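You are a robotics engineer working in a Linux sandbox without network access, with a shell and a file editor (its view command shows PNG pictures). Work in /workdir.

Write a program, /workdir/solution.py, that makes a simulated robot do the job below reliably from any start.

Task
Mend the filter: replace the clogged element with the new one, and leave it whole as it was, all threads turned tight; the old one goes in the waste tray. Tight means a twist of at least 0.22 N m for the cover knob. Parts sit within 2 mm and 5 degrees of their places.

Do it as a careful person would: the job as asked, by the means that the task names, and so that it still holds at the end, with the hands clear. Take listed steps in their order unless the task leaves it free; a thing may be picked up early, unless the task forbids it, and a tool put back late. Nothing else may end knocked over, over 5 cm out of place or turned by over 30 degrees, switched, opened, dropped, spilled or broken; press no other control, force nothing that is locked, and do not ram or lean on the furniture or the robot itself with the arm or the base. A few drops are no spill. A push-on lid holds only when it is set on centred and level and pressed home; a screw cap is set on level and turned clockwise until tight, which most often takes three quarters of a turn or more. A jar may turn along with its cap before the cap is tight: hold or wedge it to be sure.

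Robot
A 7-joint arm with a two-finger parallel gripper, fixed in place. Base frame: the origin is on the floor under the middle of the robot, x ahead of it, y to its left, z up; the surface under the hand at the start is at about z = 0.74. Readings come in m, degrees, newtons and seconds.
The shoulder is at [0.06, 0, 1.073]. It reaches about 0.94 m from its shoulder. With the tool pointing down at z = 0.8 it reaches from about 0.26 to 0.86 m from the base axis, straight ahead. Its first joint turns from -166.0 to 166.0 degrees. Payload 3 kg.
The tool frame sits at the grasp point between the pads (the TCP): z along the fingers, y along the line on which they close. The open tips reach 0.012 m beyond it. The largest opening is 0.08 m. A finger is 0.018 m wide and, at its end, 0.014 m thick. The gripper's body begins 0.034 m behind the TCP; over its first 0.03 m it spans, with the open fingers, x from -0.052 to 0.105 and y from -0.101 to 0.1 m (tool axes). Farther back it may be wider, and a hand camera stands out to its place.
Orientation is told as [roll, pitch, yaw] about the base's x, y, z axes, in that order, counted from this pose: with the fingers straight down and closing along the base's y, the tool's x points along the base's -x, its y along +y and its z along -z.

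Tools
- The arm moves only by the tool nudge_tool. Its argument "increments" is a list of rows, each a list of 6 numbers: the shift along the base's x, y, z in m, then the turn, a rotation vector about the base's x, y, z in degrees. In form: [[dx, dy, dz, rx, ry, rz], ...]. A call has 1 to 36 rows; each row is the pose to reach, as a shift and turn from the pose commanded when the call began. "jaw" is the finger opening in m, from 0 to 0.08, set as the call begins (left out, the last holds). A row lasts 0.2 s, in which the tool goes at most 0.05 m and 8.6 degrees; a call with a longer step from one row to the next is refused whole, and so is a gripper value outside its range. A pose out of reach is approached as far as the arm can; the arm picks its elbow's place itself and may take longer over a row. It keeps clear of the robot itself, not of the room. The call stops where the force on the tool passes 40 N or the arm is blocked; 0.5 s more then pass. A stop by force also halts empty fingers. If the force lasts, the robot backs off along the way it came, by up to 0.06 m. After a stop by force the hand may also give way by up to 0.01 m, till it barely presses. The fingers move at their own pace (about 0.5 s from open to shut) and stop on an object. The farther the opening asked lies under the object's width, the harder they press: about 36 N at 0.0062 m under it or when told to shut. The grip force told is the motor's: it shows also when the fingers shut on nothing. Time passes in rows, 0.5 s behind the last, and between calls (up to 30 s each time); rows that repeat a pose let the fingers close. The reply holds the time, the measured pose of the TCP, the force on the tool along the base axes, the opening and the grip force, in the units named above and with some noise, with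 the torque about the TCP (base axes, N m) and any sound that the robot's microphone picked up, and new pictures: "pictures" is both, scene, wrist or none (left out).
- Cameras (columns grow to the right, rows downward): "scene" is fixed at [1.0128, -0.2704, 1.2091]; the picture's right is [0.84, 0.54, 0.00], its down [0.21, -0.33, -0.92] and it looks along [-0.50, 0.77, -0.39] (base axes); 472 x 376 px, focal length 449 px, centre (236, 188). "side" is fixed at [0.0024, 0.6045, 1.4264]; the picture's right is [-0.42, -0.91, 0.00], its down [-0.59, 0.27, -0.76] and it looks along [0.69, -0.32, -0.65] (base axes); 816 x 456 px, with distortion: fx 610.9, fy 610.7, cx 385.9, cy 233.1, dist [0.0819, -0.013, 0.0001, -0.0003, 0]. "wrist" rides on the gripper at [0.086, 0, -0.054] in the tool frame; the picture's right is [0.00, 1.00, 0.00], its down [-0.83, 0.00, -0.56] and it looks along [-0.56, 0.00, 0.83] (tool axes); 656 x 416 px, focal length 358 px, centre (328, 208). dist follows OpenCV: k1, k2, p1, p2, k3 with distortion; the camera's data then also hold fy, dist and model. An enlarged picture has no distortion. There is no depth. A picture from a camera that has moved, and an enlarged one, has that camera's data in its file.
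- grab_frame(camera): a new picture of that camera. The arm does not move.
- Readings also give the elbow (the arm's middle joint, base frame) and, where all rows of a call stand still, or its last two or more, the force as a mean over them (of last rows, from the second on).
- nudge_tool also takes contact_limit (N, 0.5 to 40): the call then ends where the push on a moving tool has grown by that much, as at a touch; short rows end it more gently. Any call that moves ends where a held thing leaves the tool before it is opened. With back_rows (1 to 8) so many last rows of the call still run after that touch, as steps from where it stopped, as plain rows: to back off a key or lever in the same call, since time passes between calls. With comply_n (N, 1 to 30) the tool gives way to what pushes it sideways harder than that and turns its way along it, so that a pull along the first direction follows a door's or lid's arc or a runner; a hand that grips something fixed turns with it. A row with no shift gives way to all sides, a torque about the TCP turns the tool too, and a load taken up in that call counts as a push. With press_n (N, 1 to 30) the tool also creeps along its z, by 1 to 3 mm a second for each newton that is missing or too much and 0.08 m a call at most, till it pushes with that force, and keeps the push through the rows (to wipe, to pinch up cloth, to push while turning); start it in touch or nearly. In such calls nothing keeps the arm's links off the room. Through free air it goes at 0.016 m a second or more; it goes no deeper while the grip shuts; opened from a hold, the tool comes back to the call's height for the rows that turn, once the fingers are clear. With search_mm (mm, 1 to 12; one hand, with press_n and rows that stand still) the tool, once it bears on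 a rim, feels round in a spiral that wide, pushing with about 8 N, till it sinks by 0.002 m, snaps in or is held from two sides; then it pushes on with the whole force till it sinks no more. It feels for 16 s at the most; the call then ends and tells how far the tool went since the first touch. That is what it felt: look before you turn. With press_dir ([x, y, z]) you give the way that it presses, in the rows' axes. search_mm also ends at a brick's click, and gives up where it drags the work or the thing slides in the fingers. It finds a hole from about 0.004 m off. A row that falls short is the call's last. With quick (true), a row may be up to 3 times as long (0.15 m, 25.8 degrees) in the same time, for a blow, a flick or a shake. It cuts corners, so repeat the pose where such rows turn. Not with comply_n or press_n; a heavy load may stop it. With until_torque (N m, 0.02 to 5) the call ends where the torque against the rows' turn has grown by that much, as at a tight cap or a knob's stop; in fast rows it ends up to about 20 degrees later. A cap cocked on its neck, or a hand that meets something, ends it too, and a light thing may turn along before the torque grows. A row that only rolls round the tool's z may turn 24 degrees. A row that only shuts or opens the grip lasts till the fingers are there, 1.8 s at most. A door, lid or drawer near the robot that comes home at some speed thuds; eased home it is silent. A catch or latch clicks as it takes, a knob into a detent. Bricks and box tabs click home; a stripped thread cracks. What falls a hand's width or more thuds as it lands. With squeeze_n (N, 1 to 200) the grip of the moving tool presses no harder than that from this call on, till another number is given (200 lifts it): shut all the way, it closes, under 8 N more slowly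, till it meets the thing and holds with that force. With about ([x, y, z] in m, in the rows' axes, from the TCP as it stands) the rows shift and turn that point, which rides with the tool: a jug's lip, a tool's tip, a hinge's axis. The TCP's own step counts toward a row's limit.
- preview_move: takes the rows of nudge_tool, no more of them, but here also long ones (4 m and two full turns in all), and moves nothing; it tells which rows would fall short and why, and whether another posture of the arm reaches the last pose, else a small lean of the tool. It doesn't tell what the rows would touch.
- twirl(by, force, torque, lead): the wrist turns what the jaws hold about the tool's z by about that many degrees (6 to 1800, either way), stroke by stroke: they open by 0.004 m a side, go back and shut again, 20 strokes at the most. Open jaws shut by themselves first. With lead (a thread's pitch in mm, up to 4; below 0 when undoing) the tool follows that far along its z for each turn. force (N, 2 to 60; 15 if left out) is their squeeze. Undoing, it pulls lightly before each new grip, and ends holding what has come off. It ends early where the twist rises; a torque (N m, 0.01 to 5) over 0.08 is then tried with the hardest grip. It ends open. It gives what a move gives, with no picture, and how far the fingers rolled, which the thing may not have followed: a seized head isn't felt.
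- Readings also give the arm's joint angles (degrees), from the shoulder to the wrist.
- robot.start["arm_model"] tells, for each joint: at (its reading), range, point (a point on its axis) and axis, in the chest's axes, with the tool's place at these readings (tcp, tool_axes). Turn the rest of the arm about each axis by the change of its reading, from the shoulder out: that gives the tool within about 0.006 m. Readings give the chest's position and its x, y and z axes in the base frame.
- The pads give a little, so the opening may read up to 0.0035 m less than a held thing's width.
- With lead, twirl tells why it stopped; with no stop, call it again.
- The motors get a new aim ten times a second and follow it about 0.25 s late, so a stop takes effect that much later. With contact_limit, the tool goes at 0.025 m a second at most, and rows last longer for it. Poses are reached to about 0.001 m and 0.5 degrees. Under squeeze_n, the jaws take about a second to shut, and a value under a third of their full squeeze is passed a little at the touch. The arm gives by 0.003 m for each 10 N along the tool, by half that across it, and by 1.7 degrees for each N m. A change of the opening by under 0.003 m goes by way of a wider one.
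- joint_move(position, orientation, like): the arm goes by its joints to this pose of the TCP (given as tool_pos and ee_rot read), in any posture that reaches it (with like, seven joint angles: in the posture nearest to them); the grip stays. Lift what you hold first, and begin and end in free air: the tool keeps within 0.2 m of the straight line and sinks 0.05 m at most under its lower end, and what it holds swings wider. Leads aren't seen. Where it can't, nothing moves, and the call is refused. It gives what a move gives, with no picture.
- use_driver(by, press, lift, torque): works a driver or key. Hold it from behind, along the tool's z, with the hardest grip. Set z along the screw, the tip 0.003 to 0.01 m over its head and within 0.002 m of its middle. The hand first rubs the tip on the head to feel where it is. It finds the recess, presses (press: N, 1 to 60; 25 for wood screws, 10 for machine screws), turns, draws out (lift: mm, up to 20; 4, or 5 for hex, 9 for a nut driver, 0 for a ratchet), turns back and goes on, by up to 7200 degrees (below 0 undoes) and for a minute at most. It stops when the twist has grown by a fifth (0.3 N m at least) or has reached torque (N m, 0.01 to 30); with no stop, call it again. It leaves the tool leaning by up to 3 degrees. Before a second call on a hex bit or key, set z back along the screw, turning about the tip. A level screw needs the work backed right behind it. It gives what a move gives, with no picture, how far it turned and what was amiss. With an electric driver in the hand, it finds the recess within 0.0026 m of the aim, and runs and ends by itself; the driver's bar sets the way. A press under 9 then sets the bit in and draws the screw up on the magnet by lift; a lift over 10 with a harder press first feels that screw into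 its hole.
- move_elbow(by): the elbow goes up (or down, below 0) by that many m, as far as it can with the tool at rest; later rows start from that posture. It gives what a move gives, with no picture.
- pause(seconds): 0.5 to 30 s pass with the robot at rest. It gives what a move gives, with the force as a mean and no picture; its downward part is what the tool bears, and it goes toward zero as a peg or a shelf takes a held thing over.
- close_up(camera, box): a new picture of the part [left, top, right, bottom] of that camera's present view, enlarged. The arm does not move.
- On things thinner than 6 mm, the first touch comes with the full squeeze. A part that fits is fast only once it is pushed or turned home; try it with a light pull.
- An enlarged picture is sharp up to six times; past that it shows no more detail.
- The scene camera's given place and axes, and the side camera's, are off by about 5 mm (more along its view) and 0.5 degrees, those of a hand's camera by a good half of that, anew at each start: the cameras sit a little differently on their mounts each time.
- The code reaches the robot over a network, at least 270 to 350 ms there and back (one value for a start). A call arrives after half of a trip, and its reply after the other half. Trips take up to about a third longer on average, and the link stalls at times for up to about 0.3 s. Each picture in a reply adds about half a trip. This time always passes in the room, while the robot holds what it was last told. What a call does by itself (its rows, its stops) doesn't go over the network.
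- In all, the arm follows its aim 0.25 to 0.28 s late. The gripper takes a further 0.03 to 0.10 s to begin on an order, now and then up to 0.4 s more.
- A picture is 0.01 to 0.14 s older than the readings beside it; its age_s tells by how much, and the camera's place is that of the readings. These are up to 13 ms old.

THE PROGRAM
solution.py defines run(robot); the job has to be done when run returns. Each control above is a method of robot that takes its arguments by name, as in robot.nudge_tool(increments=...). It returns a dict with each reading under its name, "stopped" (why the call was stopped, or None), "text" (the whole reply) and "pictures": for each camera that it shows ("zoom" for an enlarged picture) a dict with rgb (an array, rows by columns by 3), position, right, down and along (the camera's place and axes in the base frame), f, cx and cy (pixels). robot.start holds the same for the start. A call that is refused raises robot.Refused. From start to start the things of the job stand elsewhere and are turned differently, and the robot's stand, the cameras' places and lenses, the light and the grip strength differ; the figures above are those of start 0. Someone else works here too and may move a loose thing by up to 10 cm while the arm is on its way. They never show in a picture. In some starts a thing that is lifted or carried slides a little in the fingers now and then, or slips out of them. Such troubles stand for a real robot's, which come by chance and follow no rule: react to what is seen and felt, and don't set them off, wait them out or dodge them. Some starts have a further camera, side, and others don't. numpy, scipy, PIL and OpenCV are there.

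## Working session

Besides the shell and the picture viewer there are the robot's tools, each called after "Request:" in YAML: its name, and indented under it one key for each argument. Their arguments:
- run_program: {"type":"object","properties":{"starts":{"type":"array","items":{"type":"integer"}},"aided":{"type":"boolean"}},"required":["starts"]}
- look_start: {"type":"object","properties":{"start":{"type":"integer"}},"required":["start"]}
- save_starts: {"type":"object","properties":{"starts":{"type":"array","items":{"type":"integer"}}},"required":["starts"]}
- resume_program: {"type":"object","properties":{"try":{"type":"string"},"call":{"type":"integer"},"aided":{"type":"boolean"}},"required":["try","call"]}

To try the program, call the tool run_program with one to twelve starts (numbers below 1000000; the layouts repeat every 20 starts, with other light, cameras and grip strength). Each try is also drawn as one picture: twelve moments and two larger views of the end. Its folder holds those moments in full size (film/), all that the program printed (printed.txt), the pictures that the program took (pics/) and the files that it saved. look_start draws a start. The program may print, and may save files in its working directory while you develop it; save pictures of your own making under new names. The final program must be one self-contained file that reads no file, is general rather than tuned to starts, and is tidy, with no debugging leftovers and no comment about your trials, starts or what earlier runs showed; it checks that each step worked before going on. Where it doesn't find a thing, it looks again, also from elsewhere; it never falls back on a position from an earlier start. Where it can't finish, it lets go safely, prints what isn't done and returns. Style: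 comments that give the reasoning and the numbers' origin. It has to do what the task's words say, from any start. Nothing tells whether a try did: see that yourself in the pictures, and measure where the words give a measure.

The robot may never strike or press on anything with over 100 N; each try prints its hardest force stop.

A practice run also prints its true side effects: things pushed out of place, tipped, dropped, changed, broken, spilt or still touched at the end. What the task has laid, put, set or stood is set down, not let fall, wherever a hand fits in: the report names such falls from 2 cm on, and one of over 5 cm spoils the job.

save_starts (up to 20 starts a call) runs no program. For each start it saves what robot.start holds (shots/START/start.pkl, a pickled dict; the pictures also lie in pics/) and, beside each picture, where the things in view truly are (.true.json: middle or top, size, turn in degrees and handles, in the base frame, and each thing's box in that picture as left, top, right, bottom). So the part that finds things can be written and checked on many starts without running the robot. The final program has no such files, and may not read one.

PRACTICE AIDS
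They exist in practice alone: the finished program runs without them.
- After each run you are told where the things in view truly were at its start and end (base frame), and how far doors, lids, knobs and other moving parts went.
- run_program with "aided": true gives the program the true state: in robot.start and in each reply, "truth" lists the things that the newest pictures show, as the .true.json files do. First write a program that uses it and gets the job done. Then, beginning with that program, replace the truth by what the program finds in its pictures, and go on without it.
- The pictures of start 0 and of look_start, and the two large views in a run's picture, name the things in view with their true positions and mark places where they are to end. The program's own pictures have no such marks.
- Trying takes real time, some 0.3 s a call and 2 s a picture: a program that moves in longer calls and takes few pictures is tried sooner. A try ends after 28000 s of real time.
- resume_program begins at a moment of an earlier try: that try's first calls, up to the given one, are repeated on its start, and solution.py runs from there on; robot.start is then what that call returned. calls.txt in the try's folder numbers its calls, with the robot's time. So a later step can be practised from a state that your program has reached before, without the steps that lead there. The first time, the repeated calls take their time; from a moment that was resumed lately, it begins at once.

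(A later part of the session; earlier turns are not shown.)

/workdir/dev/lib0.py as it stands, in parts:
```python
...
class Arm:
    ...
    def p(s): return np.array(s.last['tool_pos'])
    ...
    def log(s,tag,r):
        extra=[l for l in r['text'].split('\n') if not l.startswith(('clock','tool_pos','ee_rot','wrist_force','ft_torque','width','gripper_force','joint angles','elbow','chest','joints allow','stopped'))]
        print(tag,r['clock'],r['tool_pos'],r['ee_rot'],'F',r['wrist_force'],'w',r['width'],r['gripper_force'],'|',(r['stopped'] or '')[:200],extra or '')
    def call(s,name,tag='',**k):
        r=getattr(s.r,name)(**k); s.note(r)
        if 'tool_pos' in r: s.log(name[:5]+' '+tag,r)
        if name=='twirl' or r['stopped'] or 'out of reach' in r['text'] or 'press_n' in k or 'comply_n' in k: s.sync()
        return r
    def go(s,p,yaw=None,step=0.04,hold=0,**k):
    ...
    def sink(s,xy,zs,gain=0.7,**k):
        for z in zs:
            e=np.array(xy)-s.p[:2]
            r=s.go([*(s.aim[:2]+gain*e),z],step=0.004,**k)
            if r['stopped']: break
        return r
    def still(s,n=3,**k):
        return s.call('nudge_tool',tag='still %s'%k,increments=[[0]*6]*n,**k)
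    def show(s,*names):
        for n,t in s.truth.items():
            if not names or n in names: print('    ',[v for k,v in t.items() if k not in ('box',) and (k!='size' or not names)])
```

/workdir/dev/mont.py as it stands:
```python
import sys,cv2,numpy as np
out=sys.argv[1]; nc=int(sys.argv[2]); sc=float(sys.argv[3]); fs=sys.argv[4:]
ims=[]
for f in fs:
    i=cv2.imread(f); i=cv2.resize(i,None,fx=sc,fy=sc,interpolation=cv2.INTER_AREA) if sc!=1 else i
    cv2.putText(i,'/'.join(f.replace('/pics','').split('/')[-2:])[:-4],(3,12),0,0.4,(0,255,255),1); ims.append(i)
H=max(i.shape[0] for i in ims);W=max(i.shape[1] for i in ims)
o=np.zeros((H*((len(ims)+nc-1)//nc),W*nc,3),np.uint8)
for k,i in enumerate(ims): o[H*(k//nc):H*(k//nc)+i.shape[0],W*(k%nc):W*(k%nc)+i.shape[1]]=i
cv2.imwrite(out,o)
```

Request:
run_program:
  starts: [0,1,2,3,5,7,8,9,10,11,12,13]
  aided: true

```text
start 0: the program ran to its end; ended at 103 s after 52 calls; force stops 0; side effects: none; picture: runs/009_start0/film.png
truly, at the start (base frame, m): new element middle [0.515, 0.569, 0.763], turned -135.0 degrees; filter cover middle [0.559, 0.417, 0.794], turned -45.0 degrees; cover knob middle [0.559, 0.417, 0.833], turned -45.0 degrees; waste tray inside top [0.696, 0.263, 0.744], turned -63.0 degrees
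truly, at the end (base frame, m): new element middle [0.517, 0.569, 0.763], turned -138.0 degrees; filter cover middle [0.559, 0.417, 0.794], turned -45.0 degrees; cover knob middle [0.559, 0.417, 0.833], turned -45.0 degrees; waste tray inside top [0.696, 0.263, 0.744], turned -63.0 degrees; filter leaflet middle [0.854, 0.537, 0.873], turned -43.0 degrees; waste tray middle [0.696, 0.263, 0.755], turned -63.0 degrees
0 16.8 [23.2, ([-1, -2, -19], 0), ([-2, -1, -19], 0), ([-1, -2, -18], 0)]
1 34.8 [21.9, ([0, 0, -18], 0), ([0, 0, -18], 0), ([0, 1, -18], 0)]
nudge go [0.514 0.57  0.88 ] 47.1 [0.5151, 0.567, 0.8793] 0.0 stopped in row 5: the held thing left the tool; the commanded pose is now the measured one []
2 47.1 [21.5, ([-9, 10, -116], 0)]
{'name': 'new element', 'centre': [0.506, 0.577, 0.763], 'size': [0.04, 0.04, 0.046], 'yaw': -138.0, 'tilt': 0, 'foot_top_z': [0.74, 0.786]}
3 63.7 [23.0, ([1, 0, -17], 0), ([0, 1, -17], 0), ([0, 0, -17], 0)]
4 81.8 [21.9, ([0, -1, -17], 0), ([-1, -1, -17], 0), ([-1, -1, -17], 0)]
5 99.9 [21.6, ([1, 1, -18], 0), ([1, 0, -17], 0), ([0, 1, -17], 0)]

start 1: the program ran to its end; ended at 111 s after 55 calls; force stops 0; side effects: none; picture: runs/009_start1/film.png
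truly, at the start (base frame, m): new element middle [0.473, 0.144, 0.763], turned -168.0 degrees; filter cover middle [0.59, -0.05, 0.794], turned -90.0 degrees; cover knob middle [0.59, -0.05, 0.833], turned -90.0 degrees; waste tray inside top [0.578, -0.281, 0.744], turned -87.0 degrees; filter leaflet middle [0.841, 0.063, 0.873], turned -99.0 degrees
truly, at the end (base frame, m): new element middle [0.472, 0.144, 0.763], turned -166.0 degrees; filter cover middle [0.59, -0.05, 0.794], turned -90.0 degrees; cover knob middle [0.59, -0.05, 0.833], turned -90.0 degrees; waste tray inside top [0.578, -0.281, 0.744], turned -87.0 degrees; filter leaflet middle [0.841, 0.063, 0.873], turned -99.0 degrees
0 16.4 [24.6, ([0, 0, -16], 0), ([0, 1, -16], 0), ([-1, 0, -17], 0)]
1 34.6 [23.2, ([2, 0, -18], 0), ([2, 0, -18], 0), ([2, 0, -19], 0)]
2 52.8 [24.6, ([1, 0, -18], 0), ([1, -1, -18], 0), ([0, 0, -18], 0)]
3 70.7 [23.8, ([-1, 0, -17], 0), ([-1, 0, -17], 0), ([-1, 0, -17], 0)]
4 88.9 [24.8, ([0, 0, -15], 0), ([0, 0, -16], 0), ([1, 0, -16], 0)]
5 107.3 [25.1, ([1, 0, -17], 0), ([1, 0, -17], 0), ([1, 0, -16], 0)]

start 2: the program ran to its end; ended at 97 s after 49 calls; force stops 0; side effects: none; picture: runs/009_start2/film.png
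truly, at the start (base frame, m): new element middle [0.166, 0.555, 0.763], turned 87.0 degrees; filter cover middle [0.488, 0.417, 0.794], turned -45.0 degrees; cover knob middle [0.488, 0.417, 0.833], turned -45.0 degrees; waste tray inside top [0.661, 0.2, 0.744], turned -61.0 degrees
truly, at the end (base frame, m): new element middle [0.166, 0.555, 0.763], turned 96.0 degrees; filter cover middle [0.488, 0.417, 0.794], turned -45.0 degrees; cover knob middle [0.488, 0.417, 0.833], turned -45.0 degrees; waste tray inside top [0.661, 0.2, 0.744], turned -61.0 degrees
moved late 0 [0.166 0.555] {'name': 'new element', 'centre': [0.226, 0.568, 0.763], 'size': [0.04, 0.04, 0.046], 'yaw': 98.0, 'tilt': 0, 'foot_top_z': [0.74, 0.786]}
1 21.7 [37.0, ([0, -1, -18], 0), ([0, -1, -18], 0), ([-1, 0, -18], 0)]
2 39.6 [37.2, ([-1, 0, -16], 0), ([-1, 0, -16], 0), ([-1, -1, -17], 0)]
3 57.8 [37.6, ([1, 1, -16], 1), ([1, 1, -16], 1), ([1, 1, -16], 1)]
4 75.6 [37.2, ([0, 0, -17], 0), ([0, 0, -17], 0), ([0, 0, -17], 0)]
5 93.8 [37.0, ([0, 0, -18], 0), ([0, 0, -17], 0), ([0, 0, -18], 0)]

start 3: the program ran to its end; ended at 116 s after 55 calls; force stops 0; side effects: none; picture: runs/009_start3/film.png
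truly, at the start (base frame, m): new element middle [0.574, 0.167, 0.763], turned 96.0 degrees; filter cover middle [0.59, -0.05, 0.794], turned -90.0 degrees; cover knob middle [0.59, -0.05, 0.833], turned -90.0 degrees; waste tray inside top [0.66, -0.381, 0.744], turned -59.0 degrees
truly, at the end (base frame, m): new element middle [0.575, 0.167, 0.763], turned 98.0 degrees; filter cover middle [0.59, -0.05, 0.794], turned -90.0 degrees; cover knob middle [0.59, -0.05, 0.833], turned -90.0 degrees; waste tray inside top [0.66, -0.381, 0.744], turned -59.0 degrees; filter leaflet middle [0.911, -0.007, 0.873], turned -89.0 degrees
0 20.5 [25.0, ([0, 0, -17], 0), ([0, -1, -17], 0), ([0, 0, -17], 0)]
1 38.5 [23.6, ([0, 0, -16], 0), ([0, 0, -16], 0), ([0, 0, -16], 0)]
2 56.9 [23.8, ([0, -1, -17], 0), ([0, 0, -17], 0), ([0, 0, -17], 0)]
3 75.2 [24.2, ([1, 0, -17], 0), ([1, 0, -18], 0), ([0, 0, -17], 0)]
4 93.7 [24.2, ([-1, -1, -18], 0), ([-1, 0, -18], 0), ([-1, 0, -18], 0)]
5 112.2 [24.6, ([1, 0, -17], 0), ([1, 0, -18], 0), ([1, 0, -17], 0)]

start 5: the program ran to its end; ended at 113 s after 55 calls; force stops 0; side effects: none; picture: runs/009_start5/film.png
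truly, at the start (base frame, m): new element middle [0.484, 0.207, 0.763], turned 63.0 degrees; filter cover middle [0.59, -0.15, 0.794], turned -90.0 degrees; cover knob middle [0.59, -0.15, 0.833], turned -90.0 degrees; waste tray inside top [0.521, -0.424, 0.744], turned -90.0 degrees
truly, at the end (base frame, m): new element middle [0.486, 0.208, 0.763], turned 64.0 degrees; filter cover middle [0.59, -0.15, 0.794], turned -90.0 degrees; cover knob middle [0.59, -0.15, 0.833], turned -90.0 degrees; waste tray inside top [0.521, -0.424, 0.744], turned -90.0 degrees
0 17.7 [21.5, ([-1, 0, -17], 0), ([-1, 0, -16], 0), ([-1, 1, -16], 0)]
1 36.0 [21.3, ([0, 0, -16], 0), ([1, 0, -16], 0), ([1, 1, -17], 0)]
2 54.5 [22.2, ([0, 0, -17], 0), ([0, 0, -18], 0), ([0, 0, -18], 0)]
3 72.8 [21.9, ([1, 0, -17], 0), ([0, 0, -17], 0), ([1, -1, -18], 0)]
4 90.9 [21.0, ([1, 0, -17], 0), ([1, 0, -16], 0), ([1, 0, -17], 0)]
5 109.4 [21.5, ([2, 0, -17], 0), ([2, -1, -16], 0), ([2, 0, -17], 0)]

start 7: the program ran to its end; ended at 116 s after 55 calls; force stops 0; side effects: none; picture: runs/009_start7/film.png
truly, at the start (base frame, m): new element middle [0.598, 0.082, 0.763], turned 167.0 degrees; filter cover middle [0.59, -0.1, 0.794], turned -90.0 degrees; cover knob middle [0.59, -0.1, 0.833], turned -90.0 degrees; waste tray inside top [0.591, -0.32, 0.744], turned -121.0 degrees; waste tray middle [0.591, -0.32, 0.755], turned -121.0 degrees
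truly, at the end (base frame, m): new element middle [0.598, 0.083, 0.763], turned 165.0 degrees; filter cover middle [0.59, -0.1, 0.794], turned -90.0 degrees; cover knob middle [0.59, -0.1, 0.833], turned -90.0 degrees; waste tray inside top [0.591, -0.32, 0.744], turned -121.0 degrees; filter leaflet middle [0.936, -0.136, 0.873], turned -91.0 degrees; waste tray middle [0.591, -0.32, 0.755], turned -121.0 degrees
0 19.5 [24.0, ([1, 0, -16], 0), ([1, 0, -15], 0), ([1, 0, -15], 0)]
1 38.1 [24.5, ([-1, 0, -18], 0), ([-1, 0, -18], 0), ([-1, 0, -18], 0)]
2 56.7 [24.6, ([1, 0, -16], 0), ([1, 0, -17], 0), ([1, 0, -16], 0)]
3 75.3 [23.7, ([1, 0, -16], 0), ([1, 0, -16], 0), ([1, 0, -17], 0)]
4 93.9 [24.3, ([-1, 0, -19], 0), ([-1, 0, -19], 0), ([0, 0, -19], 0)]
5 112.1 [24.4, ([0, 0, -19], 0), ([0, 0, -19], 0), ([0, 0, -19], 0)]

start 8: the program ran to its end; ended at 109 s after 55 calls; force stops 0; side effects: none; picture: runs/009_start8/film.png
truly, at the start (base frame, m): new element middle [0.718, 0.352, 0.763], turned 90.0 degrees; filter cover middle [0.59, 0.0, 0.794], turned -90.0 degrees; cover knob middle [0.59, 0.0, 0.833], turned -90.0 degrees; waste tray inside top [0.547, -0.326, 0.744], turned -104.0 degrees; waste tray middle [0.547, -0.326, 0.755], turned -104.0 degrees
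truly, at the end (base frame, m): new element middle [0.719, 0.352, 0.763], turned 90.0 degrees; filter cover middle [0.59, 0.0, 0.794], turned -90.0 degrees; cover knob middle [0.59, 0.0, 0.833], turned -90.0 degrees; waste tray inside top [0.547, -0.326, 0.744], turned -104.0 degrees
0 18.0 [42.0, ([-1, 0, -18], 0), ([-1, 0, -18], 0), ([-1, 0, -18], 0)]
1 35.3 [42.2, ([1, 0, -17], 0), ([2, 0, -17], 0), ([1, 1, -17], 0)]
2 53.0 [41.5, ([0, 0, -16], 0), ([1, 0, -16], 0), ([1, 0, -17], 0)]
3 70.3 [42.0, ([0, 1, -18], 0), ([0, 0, -17], 0), ([0, 0, -17], 0)]
4 87.9 [41.9, ([2, -1, -17], 0), ([1, 0, -17], 0), ([1, 0, -17], 0)]
5 105.3 [42.2, ([1, 0, -18], 0), ([2, 0, -17], 0), ([1, 0, -17], 0)]

start 9: the program ran to its end; ended at 112 s after 55 calls; force stops 0; side effects: none; picture: runs/009_start9/film.png
truly, at the start (base frame, m): new element middle [0.589, -0.021, 0.763], turned 63.0 degrees; filter cover middle [0.59, -0.2, 0.794], turned -90.0 degrees; cover knob middle [0.59, -0.2, 0.833], turned -90.0 degrees; waste tray inside top [0.62, -0.444, 0.744], turned -102.0 degrees; waste tray middle [0.62, -0.444, 0.755], turned -102.0 degrees
truly, at the end (base frame, m): new element middle [0.589, -0.021, 0.763], turned 72.0 degrees; filter cover middle [0.59, -0.2, 0.794], turned -90.0 degrees; cover knob middle [0.59, -0.2, 0.833], turned -90.0 degrees; waste tray inside top [0.62, -0.444, 0.744], turned -102.0 degrees; filter leaflet middle [0.869, -0.132, 0.873], turned -108.0 degrees
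0 19.1 [29.6, ([1, 0, -17], 0), ([1, 0, -17], 0), ([1, 0, -17], 0)]
1 37.1 [29.9, ([1, 0, -16], 0), ([1, 0, -16], 0), ([1, 0, -16], 0)]
2 54.9 [30.2, ([-1, 0, -17], 0), ([-1, 0, -17], 0), ([-1, 0, -17], 0)]
3 72.7 [29.9, ([0, 0, -16], 0), ([0, 0, -17], 0), ([0, 0, -16], 0)]
4 90.4 [30.0, ([0, 0, -16], 0), ([1, 0, -17], 0), ([0, 0, -17], 0)]
5 108.5 [29.8, ([0, 0, -16], 0), ([0, 0, -16], 0), ([0, 0, -16], 0)]

start 10: the program ran to its end; ended at 96 s after 49 calls; force stops 0; side effects: none; picture: runs/009_start10/film.png
truly, at the start (base frame, m): new element middle [0.39, 0.612, 0.763], turned 103.0 degrees; filter cover middle [0.488, 0.488, 0.794], turned -45.0 degrees; cover knob middle [0.488, 0.488, 0.833], turned -45.0 degrees; waste tray inside top [0.655, 0.227, 0.744], turned -47.0 degrees
truly, at the end (base frame, m): new element middle [0.391, 0.612, 0.763], turned 104.0 degrees; filter cover middle [0.488, 0.488, 0.794], turned -45.0 degrees; cover knob middle [0.488, 0.488, 0.833], turned -45.0 degrees; waste tray inside top [0.655, 0.227, 0.744], turned -47.0 degrees; filter leaflet middle [0.598, 0.732, 0.873], turned -33.0 degrees
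moved late 0 [0.39  0.612] {'name': 'new element', 'centre': [0.324, 0.545, 0.763], 'size': [0.04, 0.04, 0.046], 'yaw': 104.0, 'tilt': 0, 'foot_top_z': [0.74, 0.786]}
1 21.4 [24.4, ([1, 0, -17], 0), ([0, 0, -17], 0), ([0, 0, -17], 0)]
2 38.9 [23.2, ([0, 1, -17], 0), ([1, 1, -17], 0), ([1, 1, -17], 0)]
3 56.8 [23.7, ([1, 0, -17], 0), ([1, 1, -17], 0), ([0, 1, -18], 0)]
4 74.5 [24.0, ([1, 1, -16], 0), ([1, 1, -17], 0), ([1, 1, -16], 0)]
5 92.5 [23.0, ([1, 1, -16], 0), ([1, 1, -17], 0), ([1, 1, -17], 0)]

start 11: the program ran to its end; ended at 104 s after 55 calls; force stops 0; side effects: none; picture: runs/009_start11/film.png
truly, at the start (base frame, m): new element middle [0.329, 0.589, 0.763], turned 75.0 degrees; filter cover middle [0.488, 0.417, 0.794], turned -45.0 degrees; cover knob middle [0.488, 0.417, 0.833], turned -45.0 degrees; waste tray inside top [0.818, 0.319, 0.744], turned -50.0 degrees; filter leaflet middle [0.604, 0.67, 0.873], turned -52.0 degrees
truly, at the end (base frame, m): new element middle [0.328, 0.587, 0.763], turned 77.0 degrees; filter cover middle [0.488, 0.417, 0.794], turned -45.0 degrees; cover knob middle [0.488, 0.417, 0.833], turned -45.0 degrees; waste tray inside top [0.818, 0.319, 0.744], turned -50.0 degrees; filter leaflet middle [0.604, 0.67, 0.873], turned -52.0 degrees
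0 16.1 [38.3, ([0, 0, -17], 0), ([0, -1, -17], 0), ([0, 0, -17], 0)]
1 32.6 [37.7, ([1, 1, -23], 1), ([1, 1, -23], 1), ([1, 1, -23], 1)]
2 49.7 [37.3, ([0, 1, -16], 0), ([0, 0, -16], 0), ([0, 1, -16], 0)]
3 67.0 [38.1, ([1, 0, -17], 0), ([0, 0, -18], 0), ([1, 0, -18], 0)]
4 84.4 [38.3, ([0, -1, -16], 0), ([-1, 0, -17], 0), ([0, -1, -17], 0)]
5 101.0 [38.1, ([-1, -1, -27], 1), ([-1, -1, -27], 1), ([-1, 0, -27], 0)]

start 12: the program ran to its end; ended at 113 s after 55 calls; force stops 0; side effects: none; picture: runs/009_start12/film.png
truly, at the start (base frame, m): new element middle [0.598, 0.194, 0.763], turned -99.0 degrees; filter cover middle [0.59, -0.05, 0.794], turned -90.0 degrees; cover knob middle [0.59, -0.05, 0.833], turned -90.0 degrees; waste tray inside top [0.751, -0.347, 0.744], turned -112.0 degrees
truly, at the end (base frame, m): new element middle [0.598, 0.194, 0.763], turned -105.0 degrees; filter cover middle [0.59, -0.05, 0.794], turned -90.0 degrees; cover knob middle [0.59, -0.05, 0.833], turned -90.0 degrees; waste tray inside top [0.751, -0.347, 0.744], turned -112.0 degrees; filter leaflet middle [0.876, -0.015, 0.873], turned -84.0 degrees
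0 17.0 [20.2, ([0, 0, -17], 0), ([1, 0, -17], 0), ([0, 0, -18], 0)]
1 35.5 [19.9, ([2, 0, -17], 0), ([2, 0, -17], 0), ([2, 0, -17], 0)]
2 54.2 [19.6, ([-1, 0, -17], 0), ([-1, 0, -17], 0), ([0, 0, -17], 0)]
3 72.5 [20.3, ([-1, -1, -17], 0), ([-1, 0, -18], 0), ([-1, 0, -18], 0)]
4 90.6 [20.6, ([1, 0, -16], 0), ([1, 0, -16], 0), ([1, 0, -16], 0)]
5 109.0 [20.5, ([1, 0, -17], 0), ([1, 0, -17], 0), ([1, 0, -17], 0)]

start 13: the program ran to its end; ended at 97 s after 49 calls; force stops 0; side effects: none; picture: runs/009_start13/film.png
truly, at the start (base frame, m): new element middle [0.041, 0.622, 0.763], turned -176.0 degrees; filter cover middle [0.2, 0.59, 0.794], turned 0.0 degrees; cover knob middle [0.2, 0.59, 0.833], turned 0.0 degrees; waste tray inside top [0.505, 0.595, 0.744], turned 32.0 degrees
truly, at the end (base frame, m): new element middle [0.041, 0.622, 0.763], turned -173.0 degrees; filter cover middle [0.2, 0.59, 0.794], turned 0.0 degrees; cover knob middle [0.2, 0.59, 0.833], turned 0.0 degrees; waste tray inside top [0.505, 0.595, 0.744], turned 32.0 degrees; filter leaflet middle [0.138, 0.892, 0.873], turned -3.0 degrees
moved late 0 [0.041 0.622] {'name': 'new element', 'centre': [-0.002, 0.702, 0.763], 'size': [0.04, 0.04, 0.046], 'yaw': -174.0, 'tilt': 0, 'foot_top_z': [0.74, 0.786]}
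1 22.6 [33.7, ([0, 0, -16], 0), ([0, 0, -16], 0), ([-1, -1, -16], 0)]
2 40.4 [33.8, ([0, 1, -17], 0), ([0, 1, -18], 0), ([0, 1, -17], 0)]
3 58.1 [34.0, ([-1, 0, -16], 0), ([0, -1, -17], 0), ([-1, -1, -16], 0)]
4 75.7 [34.1, ([0, 0, -17], 0), ([0, 0, -17], 0), ([0, 0, -16], 0)]
5 93.5 [34.0, ([0, 0, -17], 0), ([0, 0, -16], 0), ([0, 0, -17], 0)]
```

```bash
cd /workdir; cat >> dev/lib0.py <<'E'
    def snap(s,tag,zoom=None,cam='wrist'):
        import pickle
        r=s.call('grab_frame',camera=cam); pic=r['pictures'][cam]
        s.n=getattr(s,'n',0)+1
        d=dict(tag=tag,pic=pic,truth=dict(s.truth),tool=s.p,rot=s.last['ee_rot'],width=s.last['width'])
        if zoom is not None:
            q=np.array([pic['right'],pic['down'],pic['along']])@(np.array(zoom)-pic['position']); u=q[:2]/q[2]*pic['f']+[pic['cx'],pic['cy']]; h=0.05/q[2]*pic['f']
            d['zoom']=s.call('close_up',camera=cam,box=[int(max(0,u[0]-h)),int(max(0,u[1]-h)),int(min(656,u[0]+h)),int(min(416,u[1]+h))])['pictures']['zoom']
        pickle.dump(d,open('d_%03d_%s.pkl'%(s.n,tag),'wb'))
    def pose(s,p,R,step=0.03,**k):
        d=np.array(p)-s.aim; rv=(R*s.aimR.inv()).as_rotvec(degrees=True)
        n=int(max(1,math.ceil(np.linalg.norm(d)/step),math.ceil(np.linalg.norm(rv)/7)))
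        s.aim=np.array(p,float); s.aimR=R
        return s.call('nudge_tool',tag='pose %s'%np.round(p,4),increments=[[float(x) for x in np.r_[d,rv]*i/n] for i in range(1,n+1)],**k)
E
cat dev/lib0.py - > solution.py <<'E'
def run(robot):
    a=Arm(robot)
    T=lambda n: np.array(a.truth[n]['centre'])
    c=T('cover knob')[:2]; yaw=a.truth['cover knob']['yaw']+90
    n=np.array([np.cos(np.radians(yaw)),np.sin(np.radians(yaw))]); t=np.array([-n[1],n[0]])
    a.go([*(c-0.05*n),1.06],yaw,jaw=0.08); a.snap('survey')
    for dy,z,back in [(0,0.97,0.04),(-80,0.90,0),(0,0.88,0),(80,0.90,0),(160,0.93,0),(80,0.93,0.08),(0,0.89,0.09)]:
        m=np.array([np.cos(np.radians(yaw+dy)),np.sin(np.radians(yaw+dy))])
        a.go([*(c-back*m),z],yaw+dy); a.snap('cal',zoom=[*c,0.81])
    a.go([*c,0.89],yaw); a.sink(c,[0.86,0.84]); a.snap('knob_open')
    for i in range(6):
        r=a.call('twirl',by=-1800,force=30,lead=-1.25)
        if r['stopped']: break
    a.snap('knob_held'); a.go([*c,0.875],step=0.005); a.snap('knob_held'); a.go([*c,0.875],yaw); a.snap('knob_held')
    def park(name,k,z):
        a.go([*k,a.aim[2]],yaw); a.snap(name+'_held'); a.go([*k,z+0.02]); a.go([*k,z-0.015],contact_limit=3,step=0.003); a.snap(name+'_held'); a.still(3,jaw=0.08); a.snap(name+'_open')
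        a.go([*k,0.83]); a.snap(name+'_up'); a.go([*(k-0.05*n),0.87]); a.snap(name+'_up',zoom=[*k,0.76])
    kk=c-0.13*n+0.05*t; kc=c-0.13*n-0.06*t
    park('knob',kk,0.763)
    a.go([*c,0.89]); a.snap('cover_on',zoom=[*c,0.81]); a.sink(c,[0.85,0.83,0.81]); a.snap('cover_open'); a.still(5,jaw=0,squeeze_n=30); a.snap('cover_held')
    a.go([*c,0.89],step=0.005); a.snap('cover_held'); park('cover',kc,0.78)
    a.go([*c,0.89]); a.snap('old_on',zoom=[*c,0.79]); a.sink(c,[0.85,0.83,0.803]); a.snap('old_open'); a.still(5,jaw=0,squeeze_n=25); a.snap('old_held')
    a.go([*c,0.90],step=0.005); a.snap('old_held'); park('old',np.array(a.truth['waste tray inside']['top'][:2]),0.79)
    a.go([*c,0.89]); a.snap('empty',zoom=[*c,0.79])
    e=T('new element')[:2]; a.go([*e,0.89]); a.snap('new_up',zoom=[*e,0.76]); a.sink(e,[0.83,0.80,0.782]); a.snap('new_open')
    if np.linalg.norm(T('new element')[:2]-e)>0.005:
        a.go([*e,0.89]); e=T('new element')[:2]; a.go([*e,0.89]); a.sink(e,[0.83,0.80,0.782])
    a.still(5,jaw=0,squeeze_n=25); a.snap('new_held'); a.go([*e,0.89]); a.go([*c,0.89]); a.snap('new_held')
    a.sink(c,[0.87,0.84,0.82,0.802],contact_limit=5); a.still(3,jaw=0.08); a.go([*c,0.89],step=0.01); a.snap('new_on',zoom=[*c,0.79]); a.show()
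    kc=T('filter cover')[:2]; a.go([*kc,0.89]); a.sink(kc,[0.83,0.80,0.78]); a.still(5,jaw=0,squeeze_n=30); a.go([*kc,0.89]); a.go([*c,0.89]); a.snap('cover_held')
    for off in ([0,0],[0.001,0],[0.002,0],[0.003,0],[0,0.0015],[0,0.003],[0,0]):
        d=T('filter cover')[:2]-a.p[:2]; print('OFFSET',off,d)
        a.sink(c-d+off,[0.885,0.87,0.86,0.845,0.835,0.82,0.80],contact_limit=6); a.show('filter cover')
        a.go([*a.aim[:2],0.89],step=0.01)
E
```

```text
(no output)
```

Request:
run_program:
  starts: [1]
  aided: true

```text
start 1: the program ran to its end; ended at 400 s after 157 calls; force stops 0; side effects: filter bell is still touched; picture: runs/010_start1/film.png
truly, at the start (base frame, m): new element middle [0.473, 0.144, 0.763], turned -168.0 degrees; filter cover middle [0.59, -0.05, 0.794], turned -90.0 degrees; cover knob middle [0.59, -0.05, 0.833], turned -90.0 degrees; waste tray inside top [0.578, -0.281, 0.744], turned -87.0 degrees; filter leaflet middle [0.841, 0.063, 0.873], turned -99.0 degrees
truly, at the end (base frame, m): new element middle [0.59, -0.05, 0.823], turned -167.0 degrees; filter cover middle [0.59, -0.05, 0.874], turned -91.0 degrees; cover knob middle [0.46, 0.0, 0.755], turned 90.0 degrees; clogged element middle [0.59, -0.05, 0.777], turned -90.0 degrees; waste tray inside top [0.578, -0.281, 0.744], turned -87.0 degrees; waste tray middle [0.578, -0.281, 0.755], turned -87.0 degrees; filter leaflet middle [0.841, 0.063, 0.873], turned -99.0 degrees
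.0488, 0.8844] [0.0, 0.0, -0.1] F [0.9, -0.2, -0.9] w 0.0591 30.2 |  
nudge go [ 0.5916 -0.0488  0.87  ] 379.9 [0.5915, -0.049, 0.8695] [0.0, -0.1, -0.1] F [-0.2, 0.7, -1.0] w 0.0591 31.6 |  
nudge go [ 0.5911 -0.0483  0.86  ] 381.4 [0.5905, -0.0488, 0.859] [0.0, -0.1, -0.1] F [0.3, -0.7, 0.1] w 0.0591 31.5 |  
nudge go [ 0.5912 -0.0478  0.845 ] 383.0 [0.5909, -0.0483, 0.8531] [0.0, -0.1, -0.1] F [0.0, 0.6, 0.8] w 0.0591 30.8 | stopped in row 4: the force on the tool changed by as much as was asked; the commanded pose now lies on the row's line, as far along as the tool got 
     ['filter cover', [0.591, -0.048, 0.837], -91.0, 0, [0.813, 0.861]]
nudge go [ 0.5909 -0.0483  0.89  ] 384.7 [0.5915, -0.0481, 0.8899] [0.0, -0.1, -0.1] F [0.1, 0.2, -1.1] w 0.0591 31.3 |  
OFFSET [0, 0.003] [-5.e-04  1.e-04]
nudge go [ 0.5902 -0.0476  0.885 ] 385.9 [0.5903, -0.0471, 0.8844] [0.0, -0.1, -0.1] F [-0.2, -0.9, -1.1] w 0.0591 31.4 |  
nudge go [ 0.5903 -0.0476  0.87  ] 387.6 [0.5904, -0.0468, 0.8701] [0.0, -0.1, -0.1] F [0.4, 0.4, -1.4] w 0.0591 30.9 |  
nudge go [ 0.5904 -0.0478  0.86  ] 389.1 [0.59, -0.0472, 0.8601] [0.0, -0.1, -0.1] F [0.3, 0.2, -1.7] w 0.0591 31.6 |  
nudge go [ 0.5908 -0.0477  0.845 ] 390.8 [0.5905, -0.0473, 0.853] [0.0, -0.1, -0.1] F [-0.3, 0.4, 1.5] w 0.0591 31.2 | stopped in row 4: the force on the tool changed by as much as was asked; the commanded pose now lies on the row's line, as far along as the tool got 
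     ['filter cover', [0.59, -0.047, 0.837], -91.0, 0, [0.813, 0.861]]
nudge go [ 0.5905 -0.0473  0.89  ] 392.4 [0.5901, -0.0472, 0.8898] [0.0, -0.1, -0.1] F [0.2, 0.3, -1.2] w 0.0591 31.2 |  
OFFSET [0, 0] [-1.e-04  2.e-04]
nudge go [ 0.5905 -0.0494  0.885 ] 393.7 [0.5903, -0.0496, 0.8847] [0.0, -0.1, -0.1] F [0.5, 0.3, -1.4] w 0.0591 31.4 |  
nudge go [ 0.5904 -0.0498  0.87  ] 395.5 [0.5904, -0.05, 0.8698] [0.0, -0.1, -0.1] F [0.6, 0.2, -1.1] w 0.0591 31.7 |  
nudge go [ 0.5901 -0.05    0.86  ] 396.9 [0.5907, -0.0502, 0.8597] [0.0, -0.1, -0.1] F [-0.1, 0.4, -0.8] w 0.0591 30.8 |  
nudge go [ 0.5897 -0.05    0.845 ] 398.5 [0.5898, -0.0499, 0.853] [0.0, -0.1, -0.1] F [-0.4, -0.1, 0.7] w 0.0591 30.8 | stopped in row 4: the force on the tool changed by as much as was asked; the commanded pose now lies on the row's line, as far along as the tool got 
     ['filter cover', [0.589, -0.05, 0.837], -91.0, 0, [0.813, 0.861]]
nudge go [ 0.5898 -0.0499  0.89  ] 400.2 [0.5898, -0.0502, 0.8899] [0.0, 0.0, -0.1] F [0.9, -0.1, -1.1] w 0.0591 30.6 |
```

```bash
cd /workdir; d=$(ls -dt runs/* | head -1); ls $d | tr '\n' ' '; grep -E "twirl" $d/printed.txt | cut -c1-250;  grep -A200 OFFSET $d/printed.txt | grep -E "OFFSET|stopped|cover" | cut -c1-130
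```

```text
calls.txt d_001_survey.pkl d_002_cal.pkl d_003_cal.pkl d_004_cal.pkl d_005_cal.pkl d_006_cal.pkl d_007_cal.pkl d_008_cal.pkl d_009_knob_open.pkl d_010_knob_held.pkl d_011_knob_held.pkl d_012_knob_held.pkl d_013_knob_held.pkl d_014_knob_held.pkl d_015_knob_open.pkl d_016_knob_up.pkl d_017_knob_up.pkl d_018_cover_on.pkl d_019_cover_open.pkl d_020_cover_held.pkl d_021_cover_held.pkl d_022_cover_held.pkl d_023_cover_held.pkl d_024_cover_open.pkl d_025_cover_up.pkl d_026_cover_up.pkl d_027_old_on.pkl d_028_old_open.pkl d_029_old_held.pkl d_030_old_held.pkl d_031_old_held.pkl d_032_old_held.pkl d_033_old_open.pkl d_034_old_up.pkl d_035_old_up.pkl d_036_empty.pkl d_037_new_up.pkl d_038_new_open.pkl d_039_new_held.pkl d_040_new_held.pkl d_041_new_on.pkl d_042_cover_held.pkl film film.png pics printed.txt solution.py twirl  101.6 [0.5896, -0.0503, 0.8421] [-0.6, 0.0, -140.1] F [-0.4, 0.2, 0.0] w 0.0545 0.0 |  ['mean force: [0.16, -0.21, 0.09]', 'fingers rolled: -940.0', 'strokes: 6']
twirl  176.6 [0.5899, -0.0501, 0.8445] [-0.1, -0.2, -139.6] F [-0.7, 0.2, -0.1] w 0.0545 0.1 |  ['mean force: [0.0, 0.0, -0.08]', 'fingers rolled: -900.0', 'strokes: 6']
twirl  207.8 [0.5896, -0.0496, 0.8511] [0.6, -0.3, -139.4] F [-0.1, -0.1, -0.7] w 0.0357 31.2 | it has come off its thread and is still held ['fingers rolled: -360.0', 'strokes: 3']
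OFFSET [0, 0] [-0.001  -0.0005]
nudge go [ 0.5908 -0.0499  0.845 ] 352.1 [0.5912, -0.0497, 0.8533] [0.0, -0.1, -0.1] F [0.1, 0.1, 0.1] w 0.0591 31.0 | stopped in 
     ['filter cover', [0.591, -0.05, 0.837], -91.0, 0, [0.813, 0.861]]
OFFSET [0.001, 0] [-0.0002  0.0004]
nudge go [ 0.5916 -0.05    0.845 ] 359.9 [0.5917, -0.0501, 0.853] [0.0, -0.1, -0.1] F [0.0, 0.0, 0.0] w 0.0591 31.0 | stopped in r
     ['filter cover', [0.591, -0.05, 0.837], -91.0, 0, [0.813, 0.861]]
OFFSET [0.002, 0] [-0.0004  0.    ]
nudge go [ 0.5922 -0.05    0.845 ] 367.6 [0.5922, -0.0493, 0.8534] [0.0, -0.1, -0.1] F [0.3, 0.6, 0.6] w 0.0591 30.7 | stopped in 
     ['filter cover', [0.592, -0.049, 0.837], -91.0, 0, [0.813, 0.861]]
OFFSET [0.003, 0] [-0.0007  0.0002]
nudge go [ 0.5947 -0.05    0.845 ] 375.3 [0.5945, -0.0503, 0.8532] [0.0, -0.1, -0.1] F [0.9, 0.4, 0.4] w 0.0591 31.2 | stopped in 
     ['filter cover', [0.594, -0.05, 0.837], -91.0, 0, [0.813, 0.861]]
OFFSET [0, 0.0015] [-0.0007 -0.0003]
nudge go [ 0.5912 -0.0478  0.845 ] 383.0 [0.5909, -0.0483, 0.8531] [0.0, -0.1, -0.1] F [0.0, 0.6, 0.8] w 0.0591 30.8 | stopped in 
     ['filter cover', [0.591, -0.048, 0.837], -91.0, 0, [0.813, 0.861]]
OFFSET [0, 0.003] [-5.e-04  1.e-04]
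nudge go [ 0.5908 -0.0477  0.845 ] 390.8 [0.5905, -0.0473, 0.853] [0.0, -0.1, -0.1] F [-0.3, 0.4, 1.5] w 0.0591 31.2 | stopped in 
     ['filter cover', [0.59, -0.047, 0.837], -91.0, 0, [0.813, 0.861]]
OFFSET [0, 0] [-1.e-04  2.e-04]
nudge go [ 0.5897 -0.05    0.845 ] 398.5 [0.5898, -0.0499, 0.853] [0.0, -0.1, -0.1] F [-0.4, -0.1, 0.7] w 0.0591 30.8 | stopped in
     ['filter cover', [0.589, -0.05, 0.837], -91.0, 0, [0.813, 0.861]]
```

```bash
cd /workdir; d=runs/010_start1; grep -n -B3 -A9 "squeeze_n': 25" $d/printed.txt | head -14 | cut -c1-230; cat > dev/dump.py <<'E'
import sys,pickle,cv2,os
os.makedirs('/tmp/d/pics',exist_ok=True)
for f in sys.argv[1:]:
    z=f.endswith(':z'); f=f.replace(':z','')
    d=pickle.load(open(f,'rb')); o='/tmp/d/pics/'+os.path.basename(f)[:-4]+('z' if z else '')+'.png'
    cv2.imwrite(o,d['zoom' if z else 'pic']['rgb'][:,:,::-1]); print(o)
E
python3 dev/mont.py /tmp/a.png 3 0.85 $(python3 dev/dump.py $d/d_02[89]*.pkl $d/d_030*.pkl $d/d_008_cal.pkl:z $d/d_017*.pkl:z $d/d_026*.pkl:z $d/d_037*.pkl:z $d/d_039*.pkl $d/d_018*.pkl:z| tr '\n' ' ') 2>&1 | tail -1
```

```text
36-nudge go [ 0.5908 -0.0492  0.85  ] 269.6 [0.5889, -0.0501, 0.8496] [-0.2, -0.1, -0.4] F [-0.4, 0.2, -0.6] w 0.08 0.1 |  
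37-nudge go [ 0.5916 -0.0492  0.83  ] 271.8 [0.5903, -0.0498, 0.8301] [-0.2, -0.1, -0.4] F [0.5, 0.1, 0.3] w 0.08 0.0 |  
38-nudge go [ 0.5914 -0.0493  0.803 ] 274.1 [0.5905, -0.0496, 0.8028] [-0.2, -0.1, -0.4] F [0.1, -0.2, 0.3] w 0.08 0.1 |  
39:nudge still {'jaw': 0, 'squeeze_n': 25} 277.5 [0.5904, -0.0496, 0.803] [-0.2, -0.1, -0.4] F [-0.2, -0.3, 0.0] w 0.0393 24.9 |  ['mean force: [0.28, 0.03, -0.12]']
40-nudge go [ 0.59 -0.05  0.9 ] 281.2 [0.5894, -0.0506, 0.8525] [-0.2, -0.2, -0.4] F [-0.5, -0.2, -0.2] w 0.0012 0.1 | stopped in row 12: the held thing left the tool; the commanded pose is now the measured one 
41-nudge go [ 0.578  -0.281   0.8525] 284.6 [0.5793, -0.2812, 0.8531] [0.0, -0.1, -0.1] F [-0.6, -0.2, 0.4] w 0.0 23.9 |  
42-nudge go [ 0.578 -0.281  0.81 ] 287.2 [0.5778, -0.2803, 0.8098] [0.0, -0.1, -0.1] F [0.3, 0.6, -0.3] w 0.0 23.9 |  
43-nudge go [ 0.578 -0.281  0.775] 290.5 [0.5785, -0.2815, 0.7747] [0.0, 0.0, -0.1] F [-0.4, -0.6, 0.0] w 0.0 24.3 |  
44-nudge still {'jaw': 0.08} 292.8 [0.5786, -0.2816, 0.7751] [0.0, -0.1, -0.1] F [-0.1, 0.3, -0.2] w 0.0798 0.0 |  ['mean force: [0.06, 0.25, -0.24]']
45-nudge go [ 0.578 -0.281  0.83 ] 294.6 [0.5786, -0.2808, 0.8298] [0.0, -0.1, 0.0] F [-0.8, -0.1, -1.0] w 0.0798 0.0 |  
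46-nudge go [ 0.528 -0.281  0.87 ] 296.4 [0.529, -0.2806, 0.8689] [0.0, -0.2, -0.1] F [-0.6, -0.3, -0.1] w 0.0798 0.1 |  
47-nudge go [ 0.59 -0.05  0.89] 299.7 [0.5906, -0.0505, 0.8895] [-0.1, 0.0, -0.2] F [0.7, -0.8, 0.6] w 0.0798 0.1 |  
48-nudge go [0.473 0.144 0.89 ] 302.9 [0.4729, 0.1444, 0.8918] [-0.1, -0.2, -0.2] F [-0.3, -0.8, 0.2] w 0.0798 0.1 |  
49-nudge go [0.4731 0.1437 0.83  ] 307.9 [0.4742, 0.1432, 0.8301] [0.0, -0.1, -0.1] F [0.2, -0.5, -0.3] w 0.0798 0.0 |  Traceback (most recent call last):
  File "/workdir/dev/dump.py", line 5, in <module>
    d=pickle.load(open(f,'rb')); o='/tmp/d/pics/'+os.path.basename(f)[:-4]+('z' if z else '')+'.png'
                  ~~~~^^^^^^^^
FileNotFoundError: [Errno 2] No such file or directory: 'runs/010_start1/d_017*.pkl'
```

```bash
cd /workdir; d=runs/010_start1; python3 dev/mont.py /tmp/a.png 3 0.85 $(python3 dev/dump.py $d/d_029_old_held.pkl $d/d_039_new_held.pkl $d/d_021_cover_held.pkl $d/d_008_cal.pkl:z $d/d_017_knob_up.pkl:z $d/d_026_cover_up.pkl:z $d/d_037_new_up.pkl:z $d/d_018_cover_on.pkl:z $d/d_001_survey.pkl| tr '\n' ' ') 2>&1 | tail -1
```

```text
(no output)
```

View /tmp/a.png

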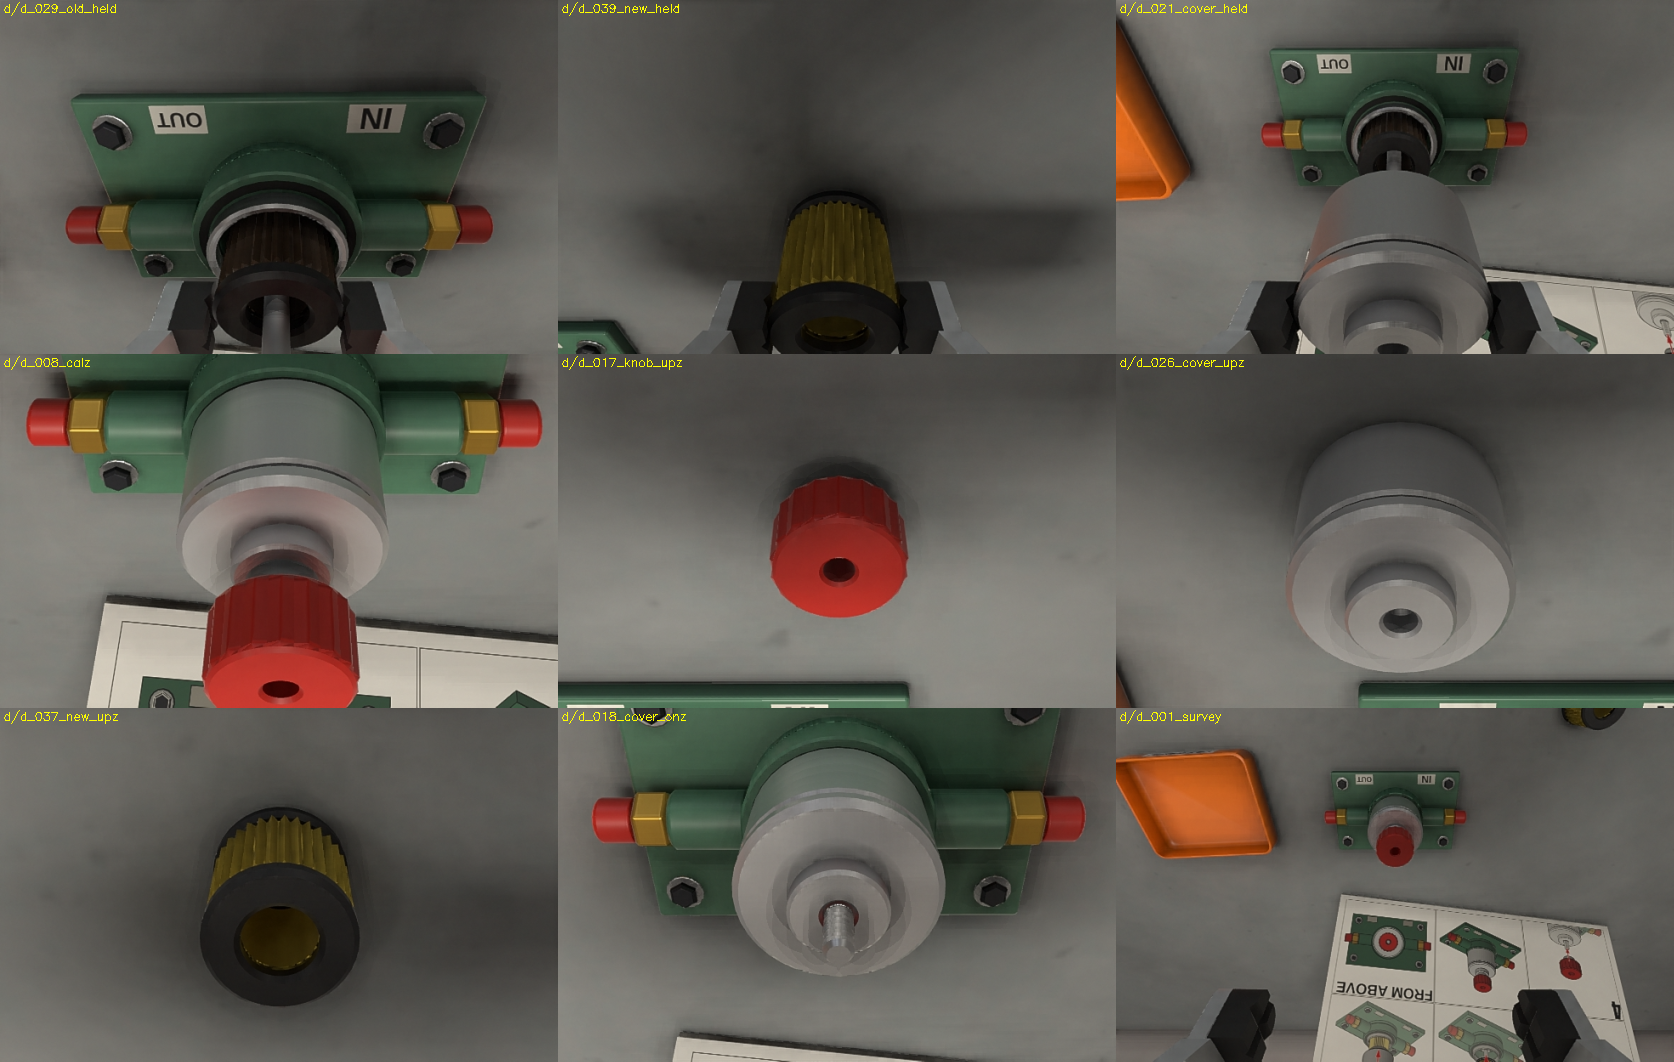

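```bash
cd /workdir; cat > dev/vis0.py <<'E'
import numpy as np, cv2, pickle, glob
from scipy.spatial.transform import Rotation as Rot
from scipy.ndimage import map_coordinates
from scipy.optimize import least_squares
def cam(pic,m):
    R=np.array([pic['right'],pic['down'],pic['along']],float)
    return pic['position']+m[:3]@R, Rot.from_rotvec(m[3:]).as_matrix().T@R
def proj(pic,m,P):
    o,R=cam(pic,m); q=(P-o)@R.T
    return q[...,:2]/q[...,2:]*pic['f']+[pic['cx']-.5,pic['cy']-.5]
def load(d,pat): return [pickle.load(open(f,'rb')) for f in sorted(glob.glob(f'{d}/d_*{pat}.pkl'))]
def tensor(pic,s=0.8):
    I=cv2.GaussianBlur(np.log(pic['rgb'].astype(np.float32)+20),(0,0),s)
    gx=cv2.Sobel(I,-1,1,0)/8; gy=cv2.Sobel(I,-1,0,1)/8
    return (gx*gx).mean(2),(gx*gy).mean(2),(gy*gy).mean(2)
E
cat > dev/geo.py <<'E'
import sys; sys.path.insert(0,'/workdir/dev')
from vis0 import *
D='/workdir/runs/010_start1'
obs=[]
for d in load(D,'cal'):
    z=d['zoom']; rgb=z['rgb'].astype(int)
    red=((rgb[...,0]>rgb[...,1]*1.8)&(rgb[...,0]>60)).astype(np.uint8)
    p0=proj(z,np.zeros(6),np.array([0.59,-0.05,0.848]))
    n,lab,st,ce=cv2.connectedComponentsWithStats(1-red)
    k=min(range(1,n),key=lambda i:np.linalg.norm(ce[i]-p0)+(1e4 if st[i,4]<100 else 0))
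    # chamfer's outer ring: strongest circle round the hole
    J=tensor(z,1.0); best=None
    o,R=cam(z,np.zeros(6)); ray=np.array([(ce[k][0]+.5-z['cx'])/z['f'],(ce[k][1]+.5-z['cy'])/z['f'],1])@R; c=o+ray*(0.848-o[2])/ray[2]
    ph=np.linspace(0,2*np.pi,60,endpoint=False); G=np.sqrt(J[0]+J[2])
    for r in np.arange(0.0036,0.0045,0.0001):
        for dx in np.arange(-0.0015,0.0015,0.00005):
            dy=np.arange(-0.0015,0.0015,0.00005)
            P=c+np.stack([dx+r*np.cos(ph)+0*dy[:,None],dy[:,None]+r*np.sin(ph),0*dy[:,None]*ph],-1)
            u=proj(z,np.zeros(6),P); s=np.sqrt(map_coordinates(G,[u[...,1],u[...,0]],order=1)).mean(1)
            if best is None or s.max()>best[0]: best=(s.max(),r,c+[dx,dy[s.argmax()],0])
    print(np.round(best[1],4),np.round(best[2],4))
    obs.append((z,proj(z,np.zeros(6),best[2])))
def res(x): return np.r_[np.concatenate([(proj(z,x[:6],x[6:9])-u)/z['f']*357/0.3 for z,u in obs]),x[:3]/0.003,x[3:6]/0.005]
r=least_squares(res,np.r_[np.zeros(6),0.59,-0.05,0.848]); print(np.round(r.x,5),np.round(r.fun,1)); print(np.round(np.sqrt(np.diag(np.linalg.inv(r.jac.T@r.jac))),5))
np.save('/tmp/m1.npy',r.x[:6])
E
python3 dev/geo.py
```

```text
0.0044 [ 0.5948 -0.0495  0.848 ]
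0.0044 [ 0.5905 -0.0542  0.848 ]
0.0044 [ 0.5954 -0.0498  0.848 ]
0.0044 [ 0.5911 -0.0448  0.848 ]
0.0044 [ 0.5859 -0.0481  0.848 ]
0.0044 [ 0.5911 -0.0427  0.848 ]
0.0044 [ 0.6008 -0.0495  0.848 ]
[ 6.1000e-04 -3.9000e-04 -2.1000e-04  5.2500e-03 -3.0200e-03  6.4000e-04
  5.8992e-01 -4.9510e-02  8.5198e-01] [-0.1 -0.3  0.5  0.6 -0.3  0.5  0.9 -0.7 -1.1 -0.6  0.4  1.5 -0.4 -1.
  0.2 -0.1 -0.1  1.  -0.6  0.1]
[2.30e-04 1.69e-03 2.49e-03 1.38e-03 1.62e-03 1.86e-03 6.00e-05 7.00e-05
 3.02e-03]
```

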